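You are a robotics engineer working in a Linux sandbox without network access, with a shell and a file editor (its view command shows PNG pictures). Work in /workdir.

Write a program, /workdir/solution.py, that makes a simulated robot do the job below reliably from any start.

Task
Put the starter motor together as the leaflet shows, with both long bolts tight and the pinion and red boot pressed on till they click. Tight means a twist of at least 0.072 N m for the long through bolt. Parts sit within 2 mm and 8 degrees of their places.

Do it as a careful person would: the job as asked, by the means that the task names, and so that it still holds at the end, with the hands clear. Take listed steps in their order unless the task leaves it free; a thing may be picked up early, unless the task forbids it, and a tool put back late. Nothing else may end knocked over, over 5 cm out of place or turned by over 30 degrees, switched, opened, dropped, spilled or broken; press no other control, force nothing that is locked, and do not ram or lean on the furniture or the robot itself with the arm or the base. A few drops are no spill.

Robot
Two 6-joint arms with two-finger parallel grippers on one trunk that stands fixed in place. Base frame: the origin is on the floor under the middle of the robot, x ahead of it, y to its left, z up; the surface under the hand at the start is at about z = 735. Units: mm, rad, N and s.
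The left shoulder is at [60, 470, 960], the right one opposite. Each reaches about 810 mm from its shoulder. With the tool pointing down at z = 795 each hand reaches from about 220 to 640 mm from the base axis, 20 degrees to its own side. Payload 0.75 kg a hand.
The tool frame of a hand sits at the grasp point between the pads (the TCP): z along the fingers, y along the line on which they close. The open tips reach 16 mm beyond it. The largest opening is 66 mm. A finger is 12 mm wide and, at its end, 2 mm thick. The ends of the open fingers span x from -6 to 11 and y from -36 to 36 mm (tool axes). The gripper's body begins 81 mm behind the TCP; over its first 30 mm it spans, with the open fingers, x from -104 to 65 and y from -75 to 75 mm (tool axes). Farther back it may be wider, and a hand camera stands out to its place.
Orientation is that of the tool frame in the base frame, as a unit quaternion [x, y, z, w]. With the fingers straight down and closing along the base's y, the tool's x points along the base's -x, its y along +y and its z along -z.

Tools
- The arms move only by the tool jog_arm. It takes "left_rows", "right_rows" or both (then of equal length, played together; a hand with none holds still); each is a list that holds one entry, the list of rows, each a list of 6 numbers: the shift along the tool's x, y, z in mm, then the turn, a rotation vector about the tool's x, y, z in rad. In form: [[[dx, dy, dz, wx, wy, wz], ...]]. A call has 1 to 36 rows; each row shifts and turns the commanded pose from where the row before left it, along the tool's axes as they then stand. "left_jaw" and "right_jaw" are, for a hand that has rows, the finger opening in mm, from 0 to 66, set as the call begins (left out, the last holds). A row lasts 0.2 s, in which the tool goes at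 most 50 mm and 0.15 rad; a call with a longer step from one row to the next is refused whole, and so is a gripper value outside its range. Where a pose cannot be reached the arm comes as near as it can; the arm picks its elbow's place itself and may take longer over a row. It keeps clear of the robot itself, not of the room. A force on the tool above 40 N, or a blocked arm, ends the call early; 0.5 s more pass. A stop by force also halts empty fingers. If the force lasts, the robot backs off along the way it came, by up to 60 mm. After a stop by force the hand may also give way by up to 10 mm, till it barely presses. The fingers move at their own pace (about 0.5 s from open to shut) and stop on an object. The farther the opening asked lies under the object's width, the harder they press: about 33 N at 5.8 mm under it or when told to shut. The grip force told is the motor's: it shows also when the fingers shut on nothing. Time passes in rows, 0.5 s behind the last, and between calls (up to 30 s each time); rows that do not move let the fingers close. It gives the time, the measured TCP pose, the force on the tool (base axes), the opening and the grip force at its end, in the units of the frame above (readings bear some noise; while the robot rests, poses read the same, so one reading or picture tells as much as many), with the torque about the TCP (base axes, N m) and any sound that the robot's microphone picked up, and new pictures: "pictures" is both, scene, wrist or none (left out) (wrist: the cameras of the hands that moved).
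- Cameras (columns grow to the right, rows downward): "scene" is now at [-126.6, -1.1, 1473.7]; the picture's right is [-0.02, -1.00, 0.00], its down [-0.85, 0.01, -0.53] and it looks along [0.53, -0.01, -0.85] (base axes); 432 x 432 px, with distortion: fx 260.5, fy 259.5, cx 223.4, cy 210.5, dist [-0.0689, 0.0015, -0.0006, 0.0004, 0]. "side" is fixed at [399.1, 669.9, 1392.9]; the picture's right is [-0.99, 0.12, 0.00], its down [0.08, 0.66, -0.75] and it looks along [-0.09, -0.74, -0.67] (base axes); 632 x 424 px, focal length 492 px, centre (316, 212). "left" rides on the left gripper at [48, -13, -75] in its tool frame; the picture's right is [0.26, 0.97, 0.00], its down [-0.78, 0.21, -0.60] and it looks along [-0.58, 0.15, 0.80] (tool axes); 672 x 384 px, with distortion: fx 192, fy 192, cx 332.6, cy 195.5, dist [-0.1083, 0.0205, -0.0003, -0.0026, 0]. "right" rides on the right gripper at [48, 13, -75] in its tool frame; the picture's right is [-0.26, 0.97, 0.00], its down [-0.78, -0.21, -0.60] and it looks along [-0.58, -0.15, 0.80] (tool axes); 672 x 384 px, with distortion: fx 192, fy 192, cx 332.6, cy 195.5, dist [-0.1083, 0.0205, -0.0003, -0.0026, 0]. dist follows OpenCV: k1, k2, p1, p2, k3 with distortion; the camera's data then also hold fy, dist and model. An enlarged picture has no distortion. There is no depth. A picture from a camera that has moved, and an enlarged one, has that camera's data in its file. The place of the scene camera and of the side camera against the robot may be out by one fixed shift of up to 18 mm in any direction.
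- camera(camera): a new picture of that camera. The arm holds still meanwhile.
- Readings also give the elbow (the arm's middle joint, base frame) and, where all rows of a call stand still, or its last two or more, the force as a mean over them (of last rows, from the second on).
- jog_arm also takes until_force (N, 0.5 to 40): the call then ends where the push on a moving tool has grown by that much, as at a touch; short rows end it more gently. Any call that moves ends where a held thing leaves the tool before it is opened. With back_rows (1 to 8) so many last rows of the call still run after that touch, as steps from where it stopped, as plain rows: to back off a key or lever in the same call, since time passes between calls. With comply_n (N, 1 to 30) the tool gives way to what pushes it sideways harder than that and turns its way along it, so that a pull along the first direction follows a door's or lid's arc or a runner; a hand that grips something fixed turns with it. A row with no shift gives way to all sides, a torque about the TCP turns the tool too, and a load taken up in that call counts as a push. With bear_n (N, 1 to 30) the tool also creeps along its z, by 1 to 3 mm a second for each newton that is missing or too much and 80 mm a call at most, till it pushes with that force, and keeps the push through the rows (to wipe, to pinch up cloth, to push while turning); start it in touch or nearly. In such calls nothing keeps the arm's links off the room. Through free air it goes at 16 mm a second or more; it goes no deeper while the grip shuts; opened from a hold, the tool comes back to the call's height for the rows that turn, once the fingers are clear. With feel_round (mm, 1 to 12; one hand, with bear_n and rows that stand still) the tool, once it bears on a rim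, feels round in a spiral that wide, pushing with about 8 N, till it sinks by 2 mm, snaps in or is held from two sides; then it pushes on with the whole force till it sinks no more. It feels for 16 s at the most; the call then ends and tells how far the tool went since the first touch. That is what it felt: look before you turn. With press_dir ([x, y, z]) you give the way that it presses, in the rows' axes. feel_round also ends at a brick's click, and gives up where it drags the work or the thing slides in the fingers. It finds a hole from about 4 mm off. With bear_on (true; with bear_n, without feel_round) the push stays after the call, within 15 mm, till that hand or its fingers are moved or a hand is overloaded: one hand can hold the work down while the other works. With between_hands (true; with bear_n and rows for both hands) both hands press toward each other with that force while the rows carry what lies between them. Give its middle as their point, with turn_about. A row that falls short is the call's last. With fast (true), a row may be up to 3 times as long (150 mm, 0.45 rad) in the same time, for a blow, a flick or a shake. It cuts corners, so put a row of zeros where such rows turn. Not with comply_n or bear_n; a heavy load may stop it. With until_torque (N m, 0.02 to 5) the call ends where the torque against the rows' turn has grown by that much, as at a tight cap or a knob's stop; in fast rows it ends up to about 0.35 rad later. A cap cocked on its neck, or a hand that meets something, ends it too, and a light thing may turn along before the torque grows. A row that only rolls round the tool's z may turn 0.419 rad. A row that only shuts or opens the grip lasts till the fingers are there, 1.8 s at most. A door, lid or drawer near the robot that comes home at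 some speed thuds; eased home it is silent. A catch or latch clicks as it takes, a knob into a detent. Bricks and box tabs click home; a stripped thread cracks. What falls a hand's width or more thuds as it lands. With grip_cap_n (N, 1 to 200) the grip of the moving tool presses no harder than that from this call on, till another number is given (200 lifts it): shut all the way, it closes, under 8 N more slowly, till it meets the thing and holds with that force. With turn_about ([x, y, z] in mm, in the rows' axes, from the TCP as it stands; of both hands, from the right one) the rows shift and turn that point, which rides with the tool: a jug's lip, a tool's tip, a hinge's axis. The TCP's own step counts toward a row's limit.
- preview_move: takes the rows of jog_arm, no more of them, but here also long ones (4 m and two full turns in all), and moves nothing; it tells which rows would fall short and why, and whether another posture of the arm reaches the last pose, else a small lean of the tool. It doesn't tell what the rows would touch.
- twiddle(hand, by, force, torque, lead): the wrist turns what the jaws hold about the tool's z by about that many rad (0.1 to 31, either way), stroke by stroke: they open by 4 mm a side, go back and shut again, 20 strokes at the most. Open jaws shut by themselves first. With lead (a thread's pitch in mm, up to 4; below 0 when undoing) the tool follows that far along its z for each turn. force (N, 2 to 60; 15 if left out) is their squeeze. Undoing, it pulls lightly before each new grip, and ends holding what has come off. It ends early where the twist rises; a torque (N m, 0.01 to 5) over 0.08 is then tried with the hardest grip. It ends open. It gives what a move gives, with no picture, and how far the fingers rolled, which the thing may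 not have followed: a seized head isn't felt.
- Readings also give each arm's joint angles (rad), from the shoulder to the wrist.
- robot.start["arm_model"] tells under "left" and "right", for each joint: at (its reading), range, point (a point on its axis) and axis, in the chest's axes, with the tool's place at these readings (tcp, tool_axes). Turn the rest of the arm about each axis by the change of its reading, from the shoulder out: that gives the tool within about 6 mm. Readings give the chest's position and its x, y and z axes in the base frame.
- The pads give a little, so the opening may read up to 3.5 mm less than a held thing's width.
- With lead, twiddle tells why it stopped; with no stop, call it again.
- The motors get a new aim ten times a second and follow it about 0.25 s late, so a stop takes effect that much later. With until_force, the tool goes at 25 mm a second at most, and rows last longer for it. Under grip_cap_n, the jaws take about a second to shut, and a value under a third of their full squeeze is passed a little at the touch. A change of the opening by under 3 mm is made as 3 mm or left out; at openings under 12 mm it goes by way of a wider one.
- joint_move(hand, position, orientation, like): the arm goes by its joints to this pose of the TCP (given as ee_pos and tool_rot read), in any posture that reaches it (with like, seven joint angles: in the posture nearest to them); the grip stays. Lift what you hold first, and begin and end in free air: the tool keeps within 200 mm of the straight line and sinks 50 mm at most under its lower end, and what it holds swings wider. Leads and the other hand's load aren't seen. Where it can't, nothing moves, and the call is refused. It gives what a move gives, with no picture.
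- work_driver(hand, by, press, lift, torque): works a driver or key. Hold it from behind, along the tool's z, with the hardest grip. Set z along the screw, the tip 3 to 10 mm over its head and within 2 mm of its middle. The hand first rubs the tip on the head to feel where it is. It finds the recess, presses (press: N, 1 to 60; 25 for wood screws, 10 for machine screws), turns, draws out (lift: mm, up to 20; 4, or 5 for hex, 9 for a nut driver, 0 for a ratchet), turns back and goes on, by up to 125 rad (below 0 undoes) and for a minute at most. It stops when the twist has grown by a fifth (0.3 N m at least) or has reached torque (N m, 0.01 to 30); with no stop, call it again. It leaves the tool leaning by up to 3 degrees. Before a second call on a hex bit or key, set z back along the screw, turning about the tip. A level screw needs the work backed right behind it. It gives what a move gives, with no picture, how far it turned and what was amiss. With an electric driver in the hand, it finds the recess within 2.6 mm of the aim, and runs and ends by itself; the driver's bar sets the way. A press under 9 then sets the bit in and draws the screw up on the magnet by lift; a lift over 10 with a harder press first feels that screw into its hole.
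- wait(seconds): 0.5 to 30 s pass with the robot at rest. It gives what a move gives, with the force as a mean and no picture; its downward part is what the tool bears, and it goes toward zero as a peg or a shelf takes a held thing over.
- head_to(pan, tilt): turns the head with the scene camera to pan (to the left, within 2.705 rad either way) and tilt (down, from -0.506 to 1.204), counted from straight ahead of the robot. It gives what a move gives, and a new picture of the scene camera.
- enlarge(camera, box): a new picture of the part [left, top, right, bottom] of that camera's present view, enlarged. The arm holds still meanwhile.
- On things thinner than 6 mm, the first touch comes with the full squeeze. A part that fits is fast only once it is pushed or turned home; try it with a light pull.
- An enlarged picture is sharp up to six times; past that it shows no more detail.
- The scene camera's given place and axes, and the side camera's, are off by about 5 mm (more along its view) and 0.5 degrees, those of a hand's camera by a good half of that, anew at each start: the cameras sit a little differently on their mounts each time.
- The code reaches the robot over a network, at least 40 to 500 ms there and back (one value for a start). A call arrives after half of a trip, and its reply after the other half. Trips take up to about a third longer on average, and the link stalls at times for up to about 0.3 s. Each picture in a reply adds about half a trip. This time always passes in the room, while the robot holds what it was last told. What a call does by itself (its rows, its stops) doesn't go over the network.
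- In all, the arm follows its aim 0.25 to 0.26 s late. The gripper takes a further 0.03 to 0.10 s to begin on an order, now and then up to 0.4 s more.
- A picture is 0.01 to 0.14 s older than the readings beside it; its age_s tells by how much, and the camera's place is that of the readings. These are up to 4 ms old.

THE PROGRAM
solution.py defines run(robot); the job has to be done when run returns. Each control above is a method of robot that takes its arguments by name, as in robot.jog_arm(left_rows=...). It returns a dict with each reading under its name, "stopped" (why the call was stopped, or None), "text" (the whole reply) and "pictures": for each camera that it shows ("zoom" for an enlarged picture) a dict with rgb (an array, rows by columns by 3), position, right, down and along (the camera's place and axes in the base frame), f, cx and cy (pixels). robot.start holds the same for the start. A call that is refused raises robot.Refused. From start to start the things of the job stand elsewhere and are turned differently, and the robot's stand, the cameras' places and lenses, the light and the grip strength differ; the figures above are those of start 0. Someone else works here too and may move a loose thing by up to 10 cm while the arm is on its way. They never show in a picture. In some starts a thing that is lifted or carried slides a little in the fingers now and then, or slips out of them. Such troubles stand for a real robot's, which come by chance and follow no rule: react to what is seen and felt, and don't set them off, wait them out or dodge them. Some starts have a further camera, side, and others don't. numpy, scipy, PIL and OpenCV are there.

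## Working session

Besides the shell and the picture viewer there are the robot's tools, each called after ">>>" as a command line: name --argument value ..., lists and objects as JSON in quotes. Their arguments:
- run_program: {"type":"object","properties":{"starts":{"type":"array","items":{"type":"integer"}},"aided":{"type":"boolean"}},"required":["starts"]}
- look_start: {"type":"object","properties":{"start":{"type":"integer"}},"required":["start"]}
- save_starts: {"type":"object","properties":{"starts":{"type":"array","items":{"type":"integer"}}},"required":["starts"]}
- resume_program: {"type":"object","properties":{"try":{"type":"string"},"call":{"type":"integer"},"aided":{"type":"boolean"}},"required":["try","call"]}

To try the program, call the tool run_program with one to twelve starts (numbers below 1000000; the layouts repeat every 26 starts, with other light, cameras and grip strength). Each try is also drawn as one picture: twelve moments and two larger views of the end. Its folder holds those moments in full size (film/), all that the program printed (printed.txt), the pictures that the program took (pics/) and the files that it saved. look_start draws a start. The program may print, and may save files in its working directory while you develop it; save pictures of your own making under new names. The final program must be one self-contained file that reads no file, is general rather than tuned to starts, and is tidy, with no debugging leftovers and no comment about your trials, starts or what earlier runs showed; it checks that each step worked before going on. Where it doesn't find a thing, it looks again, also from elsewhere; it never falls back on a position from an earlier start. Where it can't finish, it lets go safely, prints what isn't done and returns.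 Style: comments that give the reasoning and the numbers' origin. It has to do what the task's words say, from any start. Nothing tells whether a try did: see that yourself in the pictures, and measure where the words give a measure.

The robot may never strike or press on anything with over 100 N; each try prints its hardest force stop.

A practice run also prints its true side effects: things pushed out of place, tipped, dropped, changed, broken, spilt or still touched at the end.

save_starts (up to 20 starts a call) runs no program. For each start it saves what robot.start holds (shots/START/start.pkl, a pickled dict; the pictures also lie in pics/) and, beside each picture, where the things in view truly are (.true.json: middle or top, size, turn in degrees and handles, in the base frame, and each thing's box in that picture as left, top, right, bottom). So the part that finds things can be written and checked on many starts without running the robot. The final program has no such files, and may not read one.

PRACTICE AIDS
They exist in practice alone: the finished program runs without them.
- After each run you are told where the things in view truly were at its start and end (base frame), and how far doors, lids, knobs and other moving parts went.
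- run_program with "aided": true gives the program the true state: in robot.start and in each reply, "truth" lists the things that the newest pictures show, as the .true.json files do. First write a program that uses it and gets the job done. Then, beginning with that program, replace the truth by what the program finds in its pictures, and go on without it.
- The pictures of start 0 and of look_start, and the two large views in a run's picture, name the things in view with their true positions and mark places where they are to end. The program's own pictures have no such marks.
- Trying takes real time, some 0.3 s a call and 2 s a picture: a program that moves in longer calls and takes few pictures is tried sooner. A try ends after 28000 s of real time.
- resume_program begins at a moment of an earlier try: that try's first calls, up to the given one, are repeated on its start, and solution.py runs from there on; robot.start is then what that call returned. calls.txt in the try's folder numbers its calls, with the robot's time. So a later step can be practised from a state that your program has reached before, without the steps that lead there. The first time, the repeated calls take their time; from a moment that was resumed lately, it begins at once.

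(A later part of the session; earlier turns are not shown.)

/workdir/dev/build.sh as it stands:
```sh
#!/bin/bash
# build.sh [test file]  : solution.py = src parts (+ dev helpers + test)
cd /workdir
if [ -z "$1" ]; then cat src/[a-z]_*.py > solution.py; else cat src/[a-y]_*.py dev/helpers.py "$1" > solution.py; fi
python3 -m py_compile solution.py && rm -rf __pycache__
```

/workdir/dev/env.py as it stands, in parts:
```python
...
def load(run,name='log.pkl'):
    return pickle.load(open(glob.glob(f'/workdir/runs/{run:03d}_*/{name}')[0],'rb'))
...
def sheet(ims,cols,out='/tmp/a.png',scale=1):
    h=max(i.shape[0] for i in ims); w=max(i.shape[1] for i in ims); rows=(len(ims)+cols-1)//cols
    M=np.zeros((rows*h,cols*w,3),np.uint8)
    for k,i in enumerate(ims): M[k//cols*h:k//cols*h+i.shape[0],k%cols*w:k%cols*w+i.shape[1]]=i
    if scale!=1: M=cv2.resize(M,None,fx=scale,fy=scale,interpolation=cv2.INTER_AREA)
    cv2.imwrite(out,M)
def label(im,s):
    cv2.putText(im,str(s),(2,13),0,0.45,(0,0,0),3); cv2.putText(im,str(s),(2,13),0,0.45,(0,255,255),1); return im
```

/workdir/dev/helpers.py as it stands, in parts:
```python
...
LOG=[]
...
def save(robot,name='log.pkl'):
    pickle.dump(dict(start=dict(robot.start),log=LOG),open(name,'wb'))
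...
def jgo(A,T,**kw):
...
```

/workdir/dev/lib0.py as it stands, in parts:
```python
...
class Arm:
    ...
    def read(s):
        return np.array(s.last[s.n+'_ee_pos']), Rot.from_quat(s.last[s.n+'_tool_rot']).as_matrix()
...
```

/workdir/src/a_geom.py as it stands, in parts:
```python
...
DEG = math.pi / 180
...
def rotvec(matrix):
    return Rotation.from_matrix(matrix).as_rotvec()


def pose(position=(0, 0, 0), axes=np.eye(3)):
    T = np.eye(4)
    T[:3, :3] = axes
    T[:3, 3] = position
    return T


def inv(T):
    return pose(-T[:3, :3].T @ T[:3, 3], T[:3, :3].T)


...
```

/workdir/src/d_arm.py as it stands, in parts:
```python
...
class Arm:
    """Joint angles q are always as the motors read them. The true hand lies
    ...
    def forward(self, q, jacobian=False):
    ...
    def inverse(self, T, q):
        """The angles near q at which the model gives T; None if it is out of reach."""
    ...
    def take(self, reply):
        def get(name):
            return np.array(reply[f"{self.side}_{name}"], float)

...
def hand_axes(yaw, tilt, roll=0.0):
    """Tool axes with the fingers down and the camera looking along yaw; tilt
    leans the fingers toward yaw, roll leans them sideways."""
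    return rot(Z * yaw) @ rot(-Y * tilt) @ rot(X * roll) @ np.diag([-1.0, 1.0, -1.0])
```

View /workdir/start0/pics/000_scene.png

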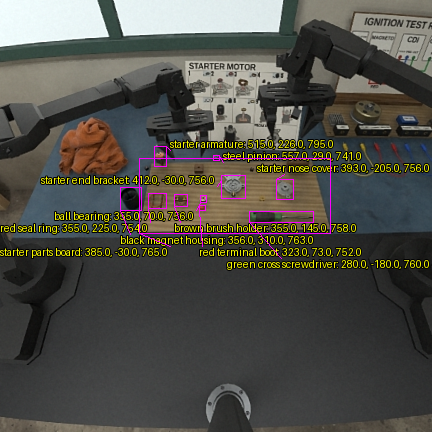

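```bash
cd /workdir && cat dev/br.py dev/shape.py dev/errm.py dev/layouts.py && cat > /tmp/s.py <<'E'
exec(open('/workdir/dev/env.py').read())
D=load(10)
from collections import Counter
for i,e in enumerate(D['log']): print(i,e['tag'],e['arm'],e['pic']['rgb'].shape,round(e['pic']['f']),end=' | ')
E
python3 /tmp/s.py
```

```text
exec(open('/workdir/dev/env.py').read()); exec(open('/workdir/dev/shape.py').read())
def make(P):
    g=type('o',(),P)
    S=[Lathe([(0,0,0),(g.R,0,0),(g.R,g.zf),(g.Rs,g.zf,0),(g.Rs,g.zs),(g.Ri,g.zs),(g.Ri,4,0),(0,4,0)])]
    for s in(-1,1):
        S.append(Lathe([(2,0,0),(g.re,0,0),(g.re,g.ze),(g.rc,g.ze,0),(g.rh,g.zh),],(0,s*g.ye)))
        S.append(Lathe([(g.rf,g.zp-.01),(g.rf+.01,g.zp,0),(g.rf,g.zp,0)],(g.xf,s*g.yf)))
    S.append(Lathe([(0,g.zp,0),(g.rn,g.zp),(g.rn,g.zn),(2.7,g.zn,0),(2.7,22,0),(g.rt,g.zt),(0,g.zt,0)],(g.xt,0)))
    S.append(prism([(20,-g.y1),(g.x2,-g.y2),(g.x3,-g.y3),(g.x3,g.y3),(g.x2,g.y2),(20,g.y1)],0,g.zp))
    S.append(box(-45,-26,-8,8,0,g.zp,False))
    return S
P=dict(R=30,zf=10,Rs=24.8,zs=15,Ri=23.2,re=6,ze=10,rc=3.6,rh=2,zh=8,ye=35,rf=2.5,zp=7,xf=45,yf=20.5,rn=6.5,zn=11,rt=2,zt=23,xt=-40,y1=16,x2=46,y2=30,x3=53,y3=28)
if __name__=='__main__':
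    D=load(7); S=make(P); obs=[]; ims=[]
    for e in D['log']:
        v=View(e['pic']); T=pose([412,-30,745])
        best=None
        for a in(-4,0,4):
            T1,s=slide_to_edges(S,T@spin(a*DEG),v,18)
            T1,s,C=fit_edges(S,T1,[v],[10,10,10,.1,.1,.1],start=5.5)
            if best is None or s>best[1]: best=(T1,s)
        T1,s=best
        obs.append(dict(views=[v],T=T1)); d=gap(T,T1); print(e['arm'],'%.2f'%s,d[:3],d[3:]/DEG)
        ims.append(draw(v,[(S,T1)],crop=(660,700)))
    pickle.dump([o['T'] for o in obs],open('/tmp/brT.pkl','wb'))
    sheet([ims[i] for i in(0,5,9,13,20,27)],3,scale=0.75)
def shape_fit(make,P,free,obs,iters=8,reach=(2,1.5,1.2,1,1,.8,.8,.8),spread=(20,20,20,.3,.3,.3),psig=1.0,pix=False):
    """obs: list of dict(views=[..],T=,others=()); make(P)->solids. Joint fit of shape and poses (edges re-sampled; shape Jacobian by nearest matching)."""
    from scipy.spatial import cKDTree
    P=dict(P); P0=dict(P); n=len(free)
    for it in range(iters):
        rc=reach[min(it,len(reach)-1)]
        S=make(P); Sd=[make({**P,k:P[k]+0.003}) for k in free]
        Hs=np.eye(n)/psig**2; gs=np.array([P0[k]-P[k] for k in free])/psig**2; back=[]; sh=[]
        for o in obs:
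            T=o['T']; sp=o.get('spread',spread); H=np.diag(1/np.square(sp)); g=np.zeros(6); B=np.zeros((6,n))
            for v in o['views']:
                pitch=3/v.scale(T[:3,3])
                p,t=visible_edges(S,T,v,pitch,o.get('others',()))
                if len(p)<8: continue
                px,nm=edge_pixels(v,T,p,t); d,w=nearest_edges(v,px,nm,rc,1.0); sh.append(w.mean()); w=w/2.25
                J=pixel_jacobian(v,apply(T,p),nm,T[:3,3]); eye=apply(inv(T),v.eye)
                K=np.zeros((len(p),n))
                for j,s in enumerate(Sd):
                    q,tq=map(np.vstack,zip(*(x.edges(eye,pitch) for x in s)))
                    dd,ii=cKDTree(np.c_[q,tq*.5]).query(np.c_[p,t*.5])
                    K[:,j]=np.where(dd<0.02,((v.project(apply(T,q[ii]))-px)*nm).sum(1)/0.003,0)
                H+=J.T@(J*w[:,None]); g+=J.T@(w*d); B+=J.T@(K*w[:,None]); Hs+=K.T@(K*w[:,None]); gs+=K.T@(w*d)
            Hi=np.linalg.inv(H); Hs-=B.T@Hi@B; gs-=B.T@Hi@g; back.append((Hi,g,B))
        ds=np.linalg.solve(Hs,gs)
        for k,x in zip(free,ds): P[k]+=x
        for o,(Hi,g,B) in zip(obs,back): o['T']=nudge(o['T'],Hi@(g-B@ds))
    sd=np.sqrt(np.diag(np.linalg.inv(Hs)))
    print('share %.3f'%np.mean(sh),', '.join('%s=%.2f(%.2f)'%(k,P[k],s) for k,s in zip(free,sd)))
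    return P
def rz_map(obs,at=(0,0),rr=(0,32),zz=(-2,26),res=0.1,solids=None):
    r=np.arange(*rr,res); z=np.arange(*zz,res); R,Zz=np.meshgrid(r,z); acc=np.zeros(R.shape); cnt=0
    for o in obs:
        for v in o['views']:
            for a in np.arange(0,6.28,0.21):
                p=np.stack([R*np.cos(a)+at[0],R*np.sin(a)+at[1],Zz],-1); w=apply(o['T'],p)
                px=v.project(w); t=o['T'][:3,:3]@[-np.sin(a),np.cos(a),0]
                m=w.mean((0,1)); run=unit(v.project(m+0.05*t)-v.project(m)); nm=np.tile([-run[1],run[0]],(len(z),1))
                acc+=saturate(v.strength(px,nm,0.7)*0.6); cnt+=1
    im=acc/cnt; im=(im/im.max())**1.5
    k=int(round(25*res*(32/(rr[1]-rr[0]))**.5)) or 1
    im=cv2.cvtColor(cv2.resize((im*255).astype(np.uint8)[::-1],None,fx=k,fy=k,interpolation=cv2.INTER_CUBIC),cv2.COLOR_GRAY2BGR)
    for x in range(int(rr[0]),int(rr[1]),2):
        u=int(((x-rr[0])/res+.5)*k); cv2.line(im,(u,0),(u,6),(0,255,255)); cv2.putText(im,str(x),(u-6,18),0,0.35,(0,255,255))
        for y in range(int(zz[0]),int(zz[1]),2): im[min(im.shape[0]-1,int((len(z)-.5-(y-zz[0])/res)*k)),u]=(0,0,255)
    for y in range(int(zz[0]),int(zz[1]),2):
        u=int((len(z)-.5-(y-zz[0])/res)*k); cv2.line(im,(0,u),(6,u),(0,255,255)); cv2.putText(im,str(y),(8,u+4),0,0.35,(0,255,255))
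    return im
exec(open('/workdir/dev/env.py').read())
from lib0 import Kin,joints
from scipy.optimize import least_squares
D=load(7); P,Ts=pickle.load(open('/tmp/brP.pkl','rb'))
B=pose([412,-30,745])
for arm in('right','left'):
    K=Kin(D['start']['arm_model'][arm]); data=[]
    for e,T in zip(D['log'],Ts):
        if e['arm']!=arm: continue
        C=camera_pose(e['pic']); Ct=B@inv(T)@C
        q=joints(e['r'],arm); p,R=K.fk(q); Tr=pose(e['r'][arm+'_ee_pos'],Rotation.from_quat(e['r'][arm+'_tool_rot']).as_matrix())
        data.append((q,C,Ct,inv(Tr)@C,K.ik(*e['cmd'],q)-q))
    M=data[0][3]; print(arm,'mount',np.mean([d[3] for d in data],0)[:3].round(4).tolist(), np.std([d[3][:3,3] for d in data],0))
    def lever(q):
        p,R,J=K.fk(q,True); w=p-200*R[:,2]; out=[]
        _,_,J=K.fk(q,True)
        g=(J[:3]+np.cross(J[3:].T,-100*R[:,2]).T)[2]  # gravity lever of the hand's mass
        return g
    def model(x,d,nx):
        q,C=d[0],d[1]
        dq=x[:6].copy(); g=lever(q)
        dq+=x[12:18]*g/400
        dq+=x[18:24]*np.tanh(g/15)
        dq+=x[24:30]*np.clip(d[4],-.04,.04)*20
        T0=pose(*K.fk(q)); T1=pose(*K.fk(q+dq))
        return T1@inv(T0)@C@nudge(np.eye(4),x[6:12])
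    for name,sig in [('off+mount',[1]*12+[0]*18),('+sag',[1]*18+[0]*12),('+backlash',[1]*24+[0]*6),('+wind',[1]*30)]:
        s=np.r_[[.05]*6,[3]*3,[.01]*3,[.03]*6,[.02]*6,[.01]*6]*sig+1e-9
        def res(x):
            r=[]
            for d in data:
                A=model(x*s,d,0); E=B@inv(d[2])@A@inv(B)@B; g=gap(B,A@inv(d[2])@B); r+=list(g[:3]/.7)+list(g[3:]/.005)
            return np.r_[r,x]
        o=least_squares(res,np.zeros(30)); r=o.fun[:-30].reshape(-1,6)*np.r_[[.7]*3,[.005/DEG]*3]; x=o.x*s
        print(name,'rms',np.sqrt((r**2).mean(0)),'\n  off',x[:6]/DEG,'mount',x[6:9],x[9:12]/DEG,'\n  sag',x[12:18]/DEG,'bl',x[18:24]/DEG,'w',x[24:]/DEG)
import pickle, numpy as np, cv2, json, glob
def things(i):
    th={}
    for f in glob.glob(f'/workdir/shots/{i}/pics/*.true.json'):
        for t in json.load(open(f))['things']:
            if 'centre' in t and 'size' in t: th[(t['name'],tuple(t['centre']))]=t
    return list(th.values())
if __name__=='__main__':
  S=0.42
  tiles=[]
  for i in range(26):
    im=np.full((int(520*S),int(900*S),3),255,np.uint8)
    def px(p): return (int((450-p[1])*S),int((680-p[0])*S))
    for t in sorted(things(i),key=lambda t:-t['size'][0]*t['size'][1]):
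        c=np.array(t['centre'][:2]); a=np.radians(t.get('yaw',0)); sx,sy,sz=t['size']
        if t.get('tilt',0)>60: sx=sz
        R=np.array([[np.cos(a),-np.sin(a)],[np.sin(a),np.cos(a)]])
        pts=np.array([px(c+R@[x*sx/2,y*sy/2]) for x,y in((1,1),(1,-1),(-1,-1),(-1,1))])
        n=t['name']
        col={'boot':(0,0,255),'pinion':(255,0,0),'armature':(0,128,255),'housing':(0,0,0),'cover':(0,160,0),'brush':(200,0,200)}.get(n.split()[-1],(150,150,150))
        if col==(150,150,150): cv2.polylines(im,[pts],True,col,1)
        else: cv2.fillPoly(im,[pts],col)
        if t.get('tilt',0) not in (0,) and 'boot' not in n: cv2.putText(im,str(t.get('tilt')),px(c+[-25,0]),0,0.35,(0,0,255))
    for sy in (470,-470): cv2.circle(im,px([60,sy]),int(600*S),(200,220,200),1)
    cv2.putText(im,str(i),(2,14),0,0.5,(0,0,0)); cv2.rectangle(im,(0,0),im.shape[1::-1],(0,0,0))
    tiles.append(im)
  tiles+= [tiles[0]*0]*2
  cv2.imwrite('/tmp/a.png',np.vstack([np.hstack(tiles[k:k+4]) for k in range(0,28,4)]))
0 bracket right (384, 672, 3) 381 | 1 bracket_tile right (384, 672, 3) 1037 | 2 bracket_tile right (384, 672, 3) 1005 | 3 bracket_tile right (384, 672, 3) 1034 | 4 bracket_tile right (384, 672, 3) 745 | 5 bracket_tile right (384, 672, 3) 1096 | 6 bracket right (384, 672, 3) 378 | 7 bracket_tile right (384, 672, 3) 1040 | 8 bracket_tile right (384, 672, 3) 1051 | 9 bracket_tile right (384, 672, 3) 946 | 10 bracket_tile right (384, 672, 3) 840 | 11 bracket_tile right (384, 672, 3) 1081 | 12 bracket right (384, 672, 3) 390 | 13 bracket_tile right (384, 672, 3) 1052 | 14 bracket_tile right (384, 672, 3) 1089 | 15 bracket_tile right (384, 672, 3) 916 | 16 bracket_tile right (384, 672, 3) 998 | 17 bracket_tile right (384, 672, 3) 1038 | 18 bracket right (384, 672, 3) 352 | 19 bracket_tile right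 (384, 672, 3) 1044 | 20 bracket_tile right (384, 672, 3) 1037 | 21 bracket_tile right (384, 672, 3) 1018 | 22 bracket_tile right (384, 672, 3) 1122 | 23 bracket_tile right (384, 672, 3) 860 | 24 bracket right (384, 672, 3) 405 | 25 bracket_tile right (384, 672, 3) 1028 | 26 bracket_tile right (384, 672, 3) 1018 | 27 bracket_tile right (384, 672, 3) 1015 | 28 bracket_tile right (384, 672, 3) 1099 | 29 bracket_tile right (384, 672, 3) 930 | 30 shim right (384, 672, 3) 1040 | 31 shim right (384, 672, 3) 1032 | 32 shim right (384, 672, 3) 1041 | 33 cover right (384, 672, 3) 452 | 34 cover right (384, 672, 3) 501 | 35 cover right (384, 672, 3) 489 | 36 cover right (384, 672, 3) 510 | 37 brush right (384, 672, 3) 1038 | 38 brush right (384, 672, 3) 1062 | 39 brush right (384, 672, 3) 1034 | 40 pinion right (384, 672, 3) 1044 | 41 pinion right (384, 672, 3) 1046 | 42 bolt right (384, 672, 3) 1041 | 43 bolt right (384, 672, 3) 1038 | 44 bolt right (384, 672, 3) 1038 | 45 block right (384, 672, 3) 431 | 46 block right (384, 672, 3) 468 | 47 block right (384, 672, 3) 443 | 48 driver right (384, 672, 3) 399 | 49 driver right (384, 672, 3) 407 | 50 driver_tip right (384, 672, 3) 645 | 51 driver_tip right (384, 672, 3) 655 | 52 bearing left (384, 672, 3) 1049 | 53 bearing left (384, 672, 3) 1035 | 54 bearing left (384, 672, 3) 1048 | 55 boot left (384, 672, 3) 1040 | 56 boot left (384, 672, 3) 1043 | 57 boot left (384, 672, 3) 1040 | 58 boot left (384, 672, 3) 1037 | 59 holder left (384, 672, 3) 711 | 60 holder left (384, 672, 3) 574 | 61 holder left (384, 672, 3) 893 | 62 ring left (384, 672, 3) 687 | 63 ring left (384, 672, 3) 741 | 64 housing left (384, 672, 3) 593 | 65 housing left (384, 672, 3) 596 | 66 housing left (384, 672, 3) 607 | 67 housing left (384, 672, 3) 548 | 68 armature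 left (384, 672, 3) 420 | 69 armature_tile left (384, 672, 3) 965 | 70 armature_tile left (384, 672, 3) 1034 | 71 armature_tile left (384, 672, 3) 1089 | 72 armature left (384, 672, 3) 423 | 73 armature_tile left (384, 672, 3) 955 | 74 armature_tile left (384, 672, 3) 1032 | 75 armature_tile left (384, 672, 3) 1089 | 76 armature left (384, 672, 3) 942 | 77 armature left (384, 672, 3) 937 | 
```

```bash
cd /workdir && rm -f /tmp/a.png && cat > /tmp/s.py <<'E'
exec(open('/workdir/dev/env.py').read())
D=load(10)
ids=[int(a) for a in sys.argv[2:]]
sheet([label(D['log'][i]['pic']['rgb'][...,::-1].copy(),i) for i in ids],int(sys.argv[1]))
E
python3 /tmp/s.py 2 1 7 10 11 25 28
```

```text
(no output)
```

View /tmp/a.png

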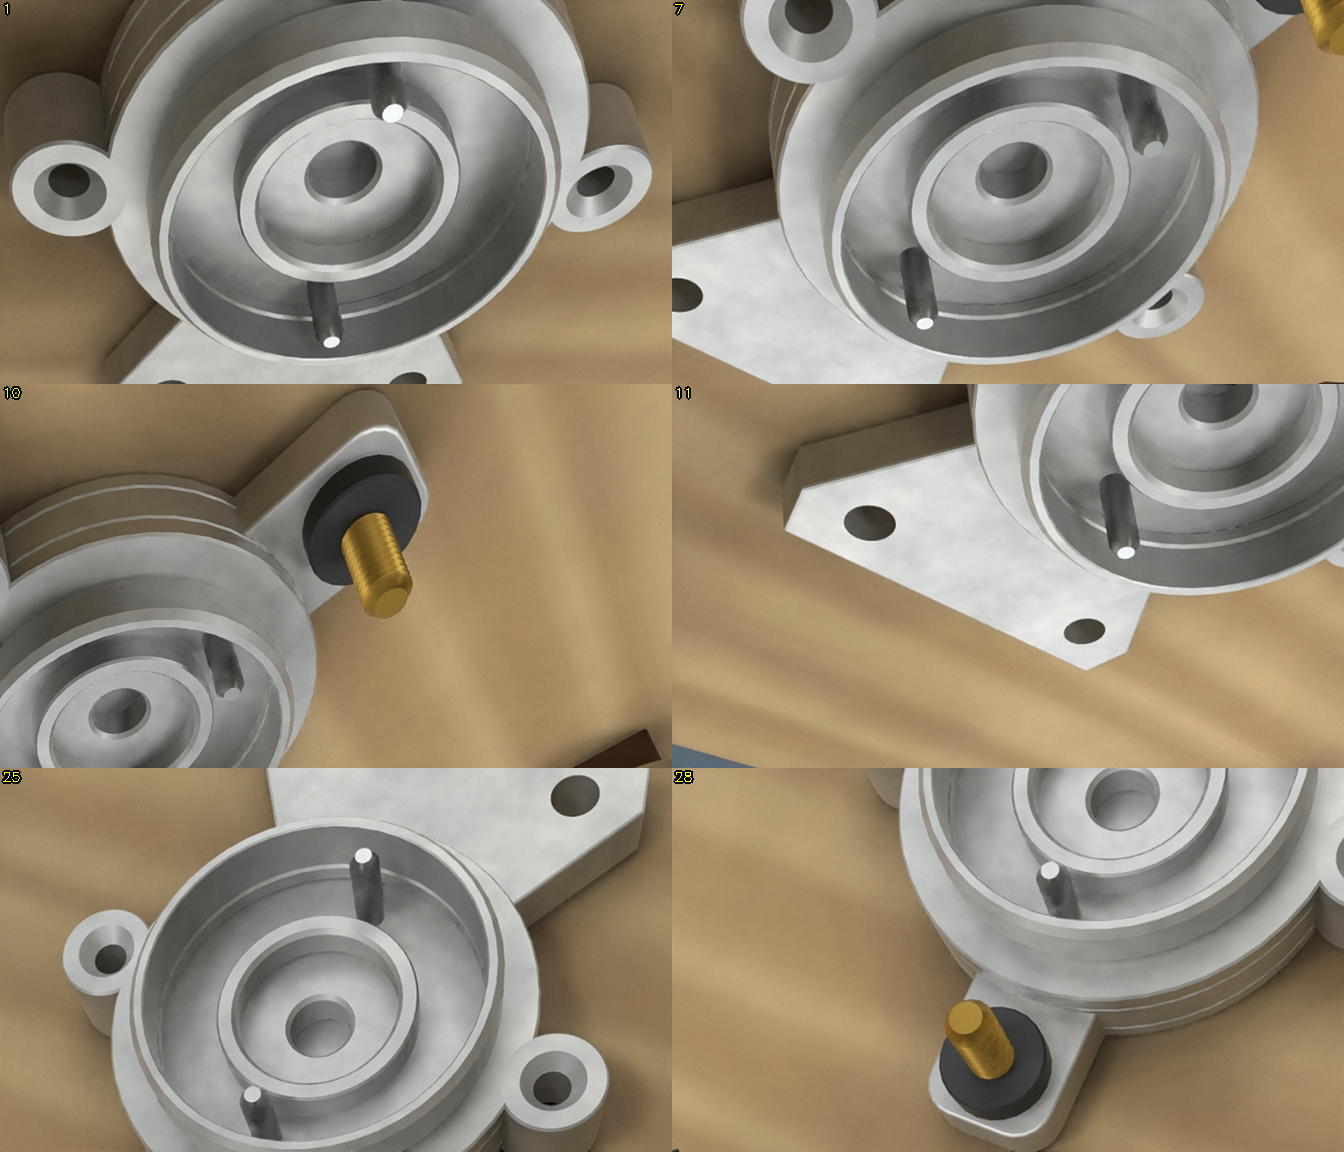

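```bash
cd /workdir && rm -f /tmp/a.png && python3 /tmp/s.py 2 30 31 33 35 37 38 40 41
```

```text
(no output)
```

View /tmp/a.png

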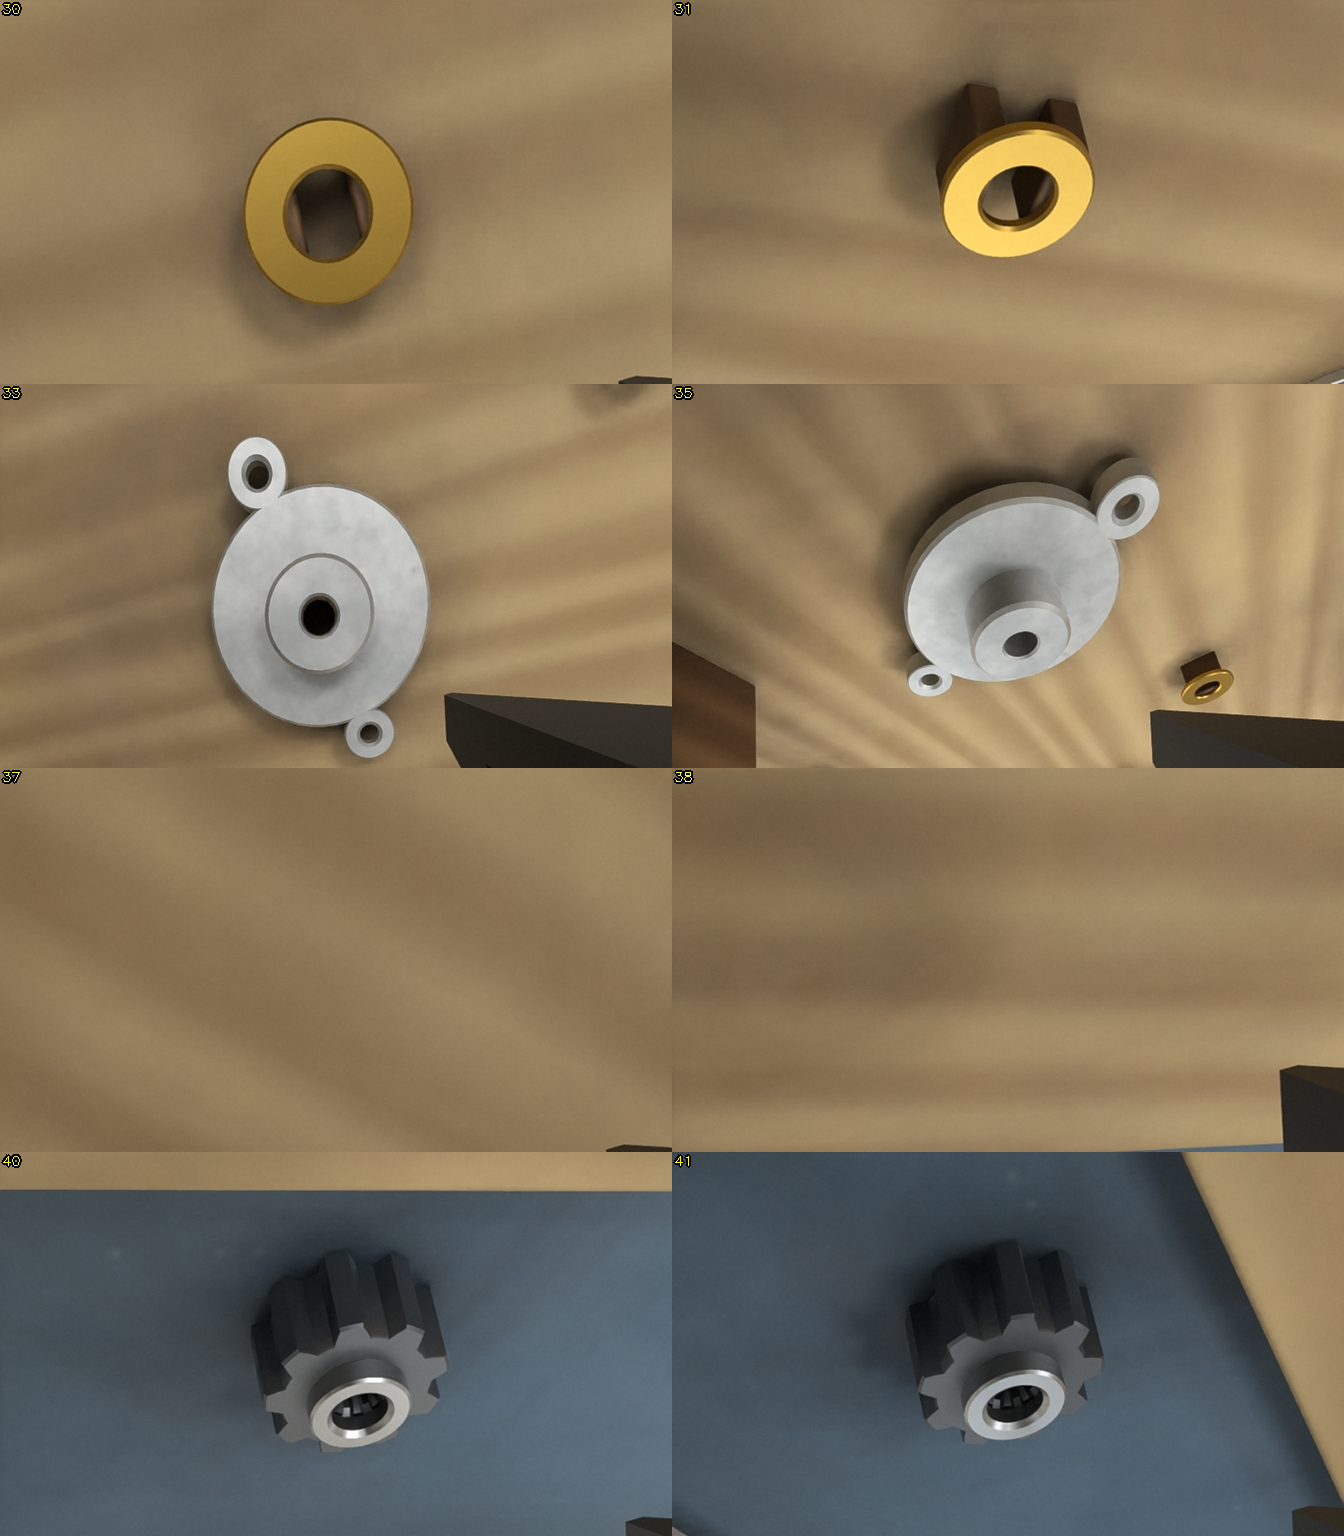

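```bash
cd /workdir && rm -f /tmp/a.png && python3 /tmp/s.py 2 42 43 46 52 53 55 56 57
```

```text
(no output)
```

View /tmp/a.png

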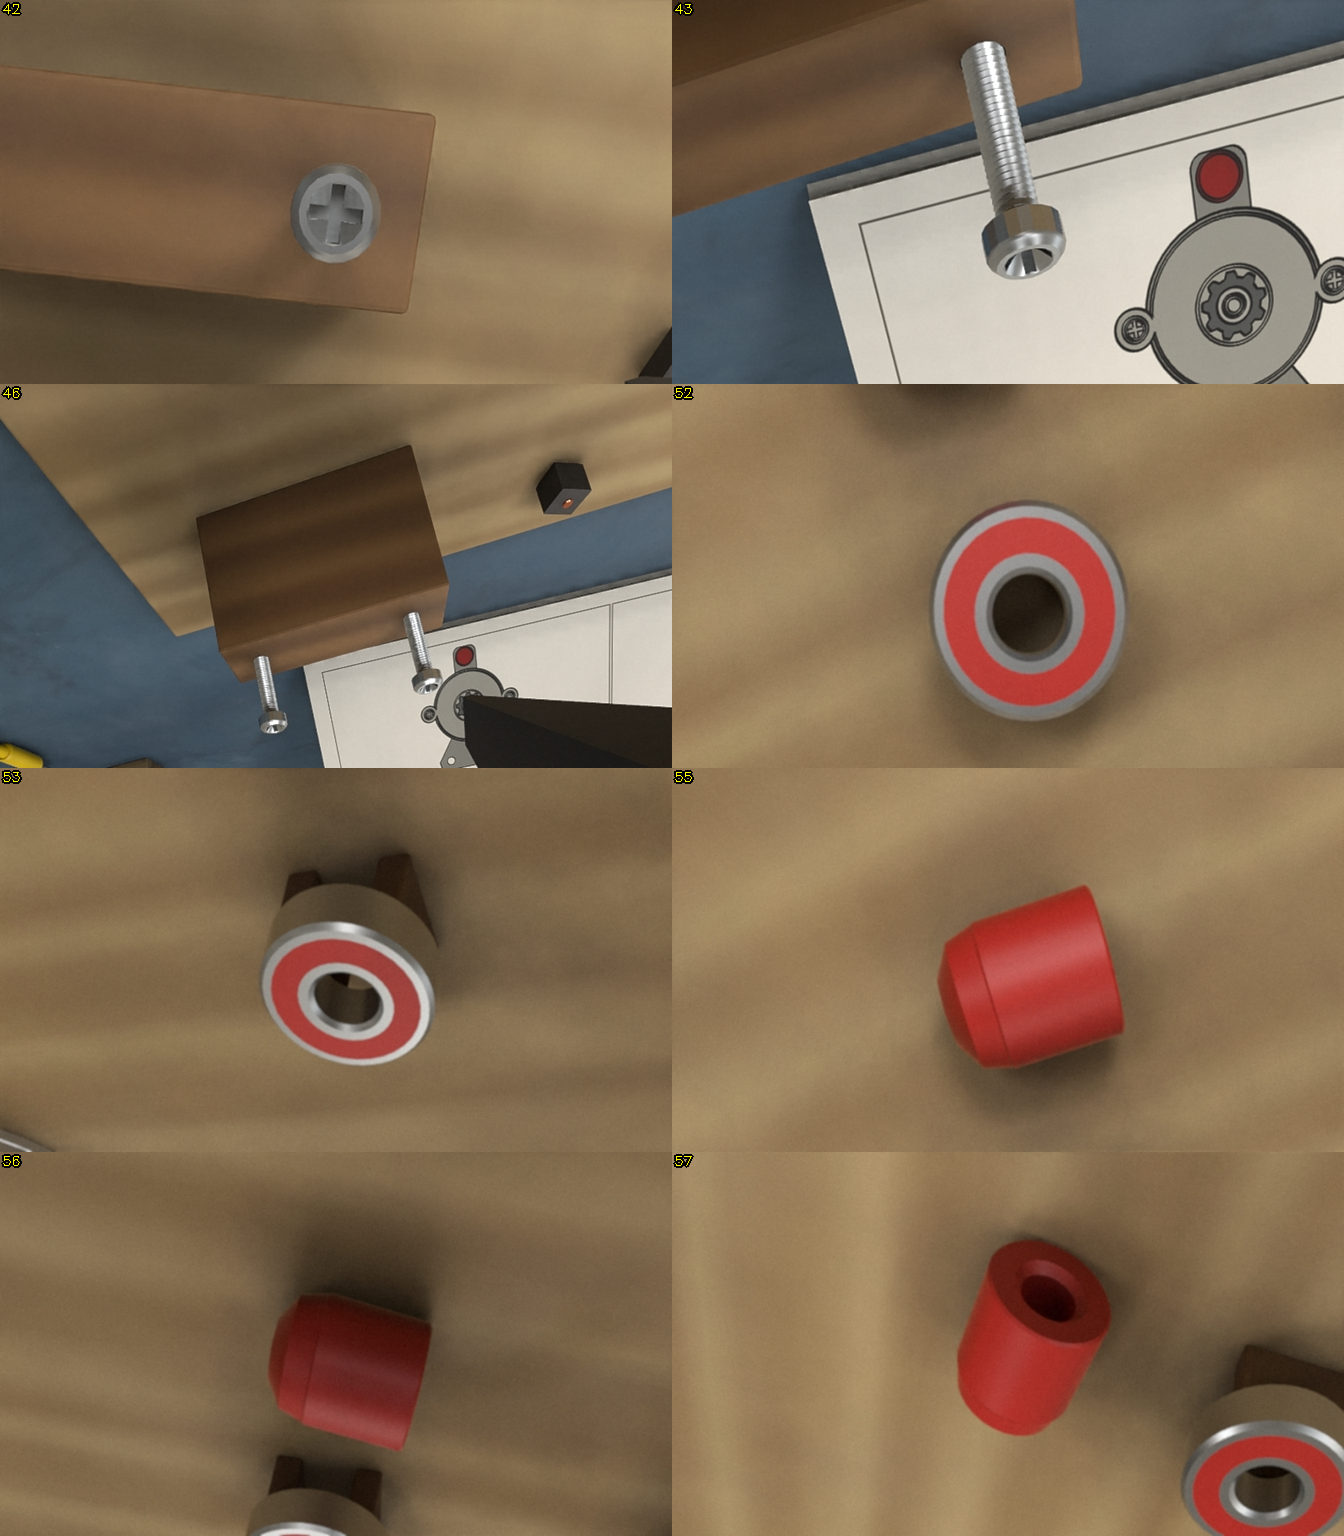

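```bash
cd /workdir && rm -f /tmp/a.png && cat > /tmp/s2.py <<'E'
exec(open('/workdir/dev/env.py').read())
D=load(10)
sheet([label(D['log'][i]['pic']['rgb'][...,::-1].copy(),i) for i in [48,50,59,60,61,62,64,66,68,72,76,77]],3,scale=0.66)
E
python3 /tmp/s2.py
```

```text
(no output)
```

View /tmp/a.png

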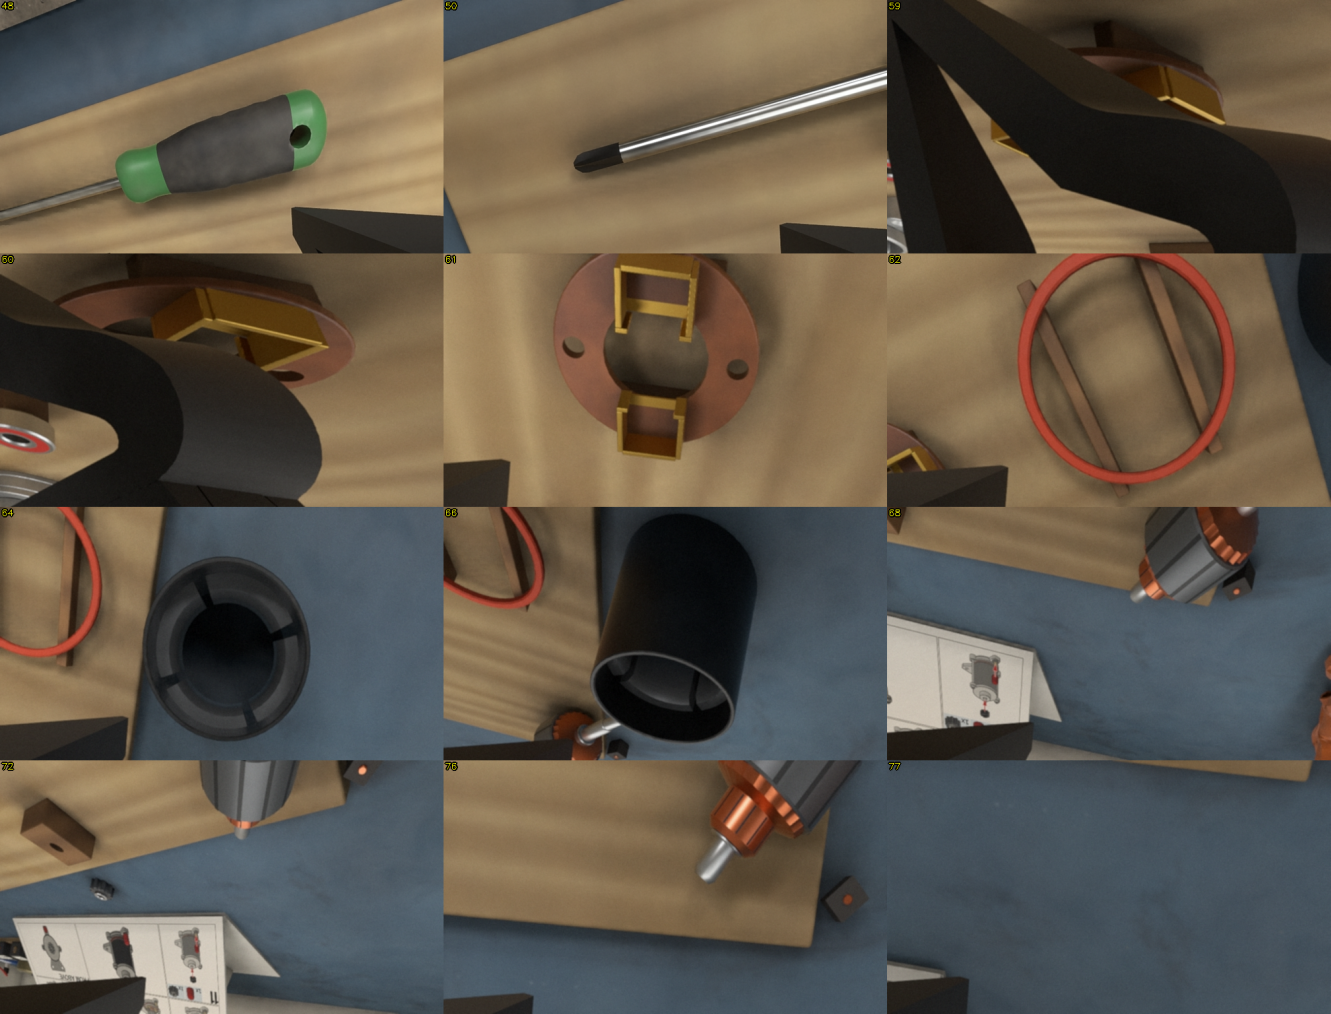

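```bash
cd /workdir && cat > dev/t2.py <<'E'
def rows_of(A,aims):
    path=[A.aim]+aims; A.aim=aims[-1]
    return [[[*map(float,s[:3,3]),*map(float,rotvec(s[:3,:3]))] for s in (inv(a)@b for a,b in zip(path,path[1:]))]]
def run(robot):
    L=Arm(robot,'left'); R=Arm(robot,'right'); rng=np.random.default_rng(1)
    for A in(L,R): A.learn=lambda *a:None
    C=np.array([0,-12,4,0,-3,0])*1e-3; B=np.array([5,22,11,6,8,6])*1e-3
    for A in (L,R): jgo(A,pose([330,A.sign*300,950],hand_axes(0,0)))
    for k,(x,y,z,yaw,tilt) in enumerate([(330,330,900,0,0),(420,140,900,-40,0),(520,200,900,0,20),(520,130,900,-50,35),(360,200,900,-90,10),(420,300,900,-60,-25)]):
        for A in(L,R): jgo(A,pose([x,A.sign*y,z],hand_axes(A.sign*yaw*DEG,tilt*DEG)))
        for i in range(14):
            rec=dict(k=k,t0=R.reply.get('clock')); kw={}
            for A in(L,R):
                e=rng.uniform(-1,1,6)*(B*1.3+0.006); dq=np.sign(e)*np.maximum(np.abs(e)-B,0)
                if i==0: e*=0; dq*=0
                c0=A.inverse(A.aim,A.q); c1=A.q+C+e; c2=A.q+C+dq
                if i%7==6: c2=c1
                kw[A.side+'_rows']=rows_of(A,[A.forward(c1)]*3+[A.forward(c2)])
                rec[A.side]=dict(q0=A.q,c0=c0,c1=c1,c2=c2)
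            r=robot.jog_arm(**kw)
            for A in(L,R):
                A.take(r); rec[A.side].update(q1=A.q,F=A.force,M=np.array(r[A.side+'_wrist_torque']),J=A.forward(A.q,True)[1])
            rec['t1']=r['clock']; rec['stopped']=r['stopped']
            if i%7==6:
                r=robot.wait(seconds=1.5); rec['t2']=r['clock']
                for A in(L,R):
                    A.take(r); rec[A.side].update(q2=A.q,F2=A.force,M2=np.array(r[A.side+'_wrist_torque']))
            LOG.append(rec)
    print(r['text'][:300]); print(list(r.keys()))
    save(robot)
E
dev/build.sh dev/t2.py
```

```text
(no output)
```

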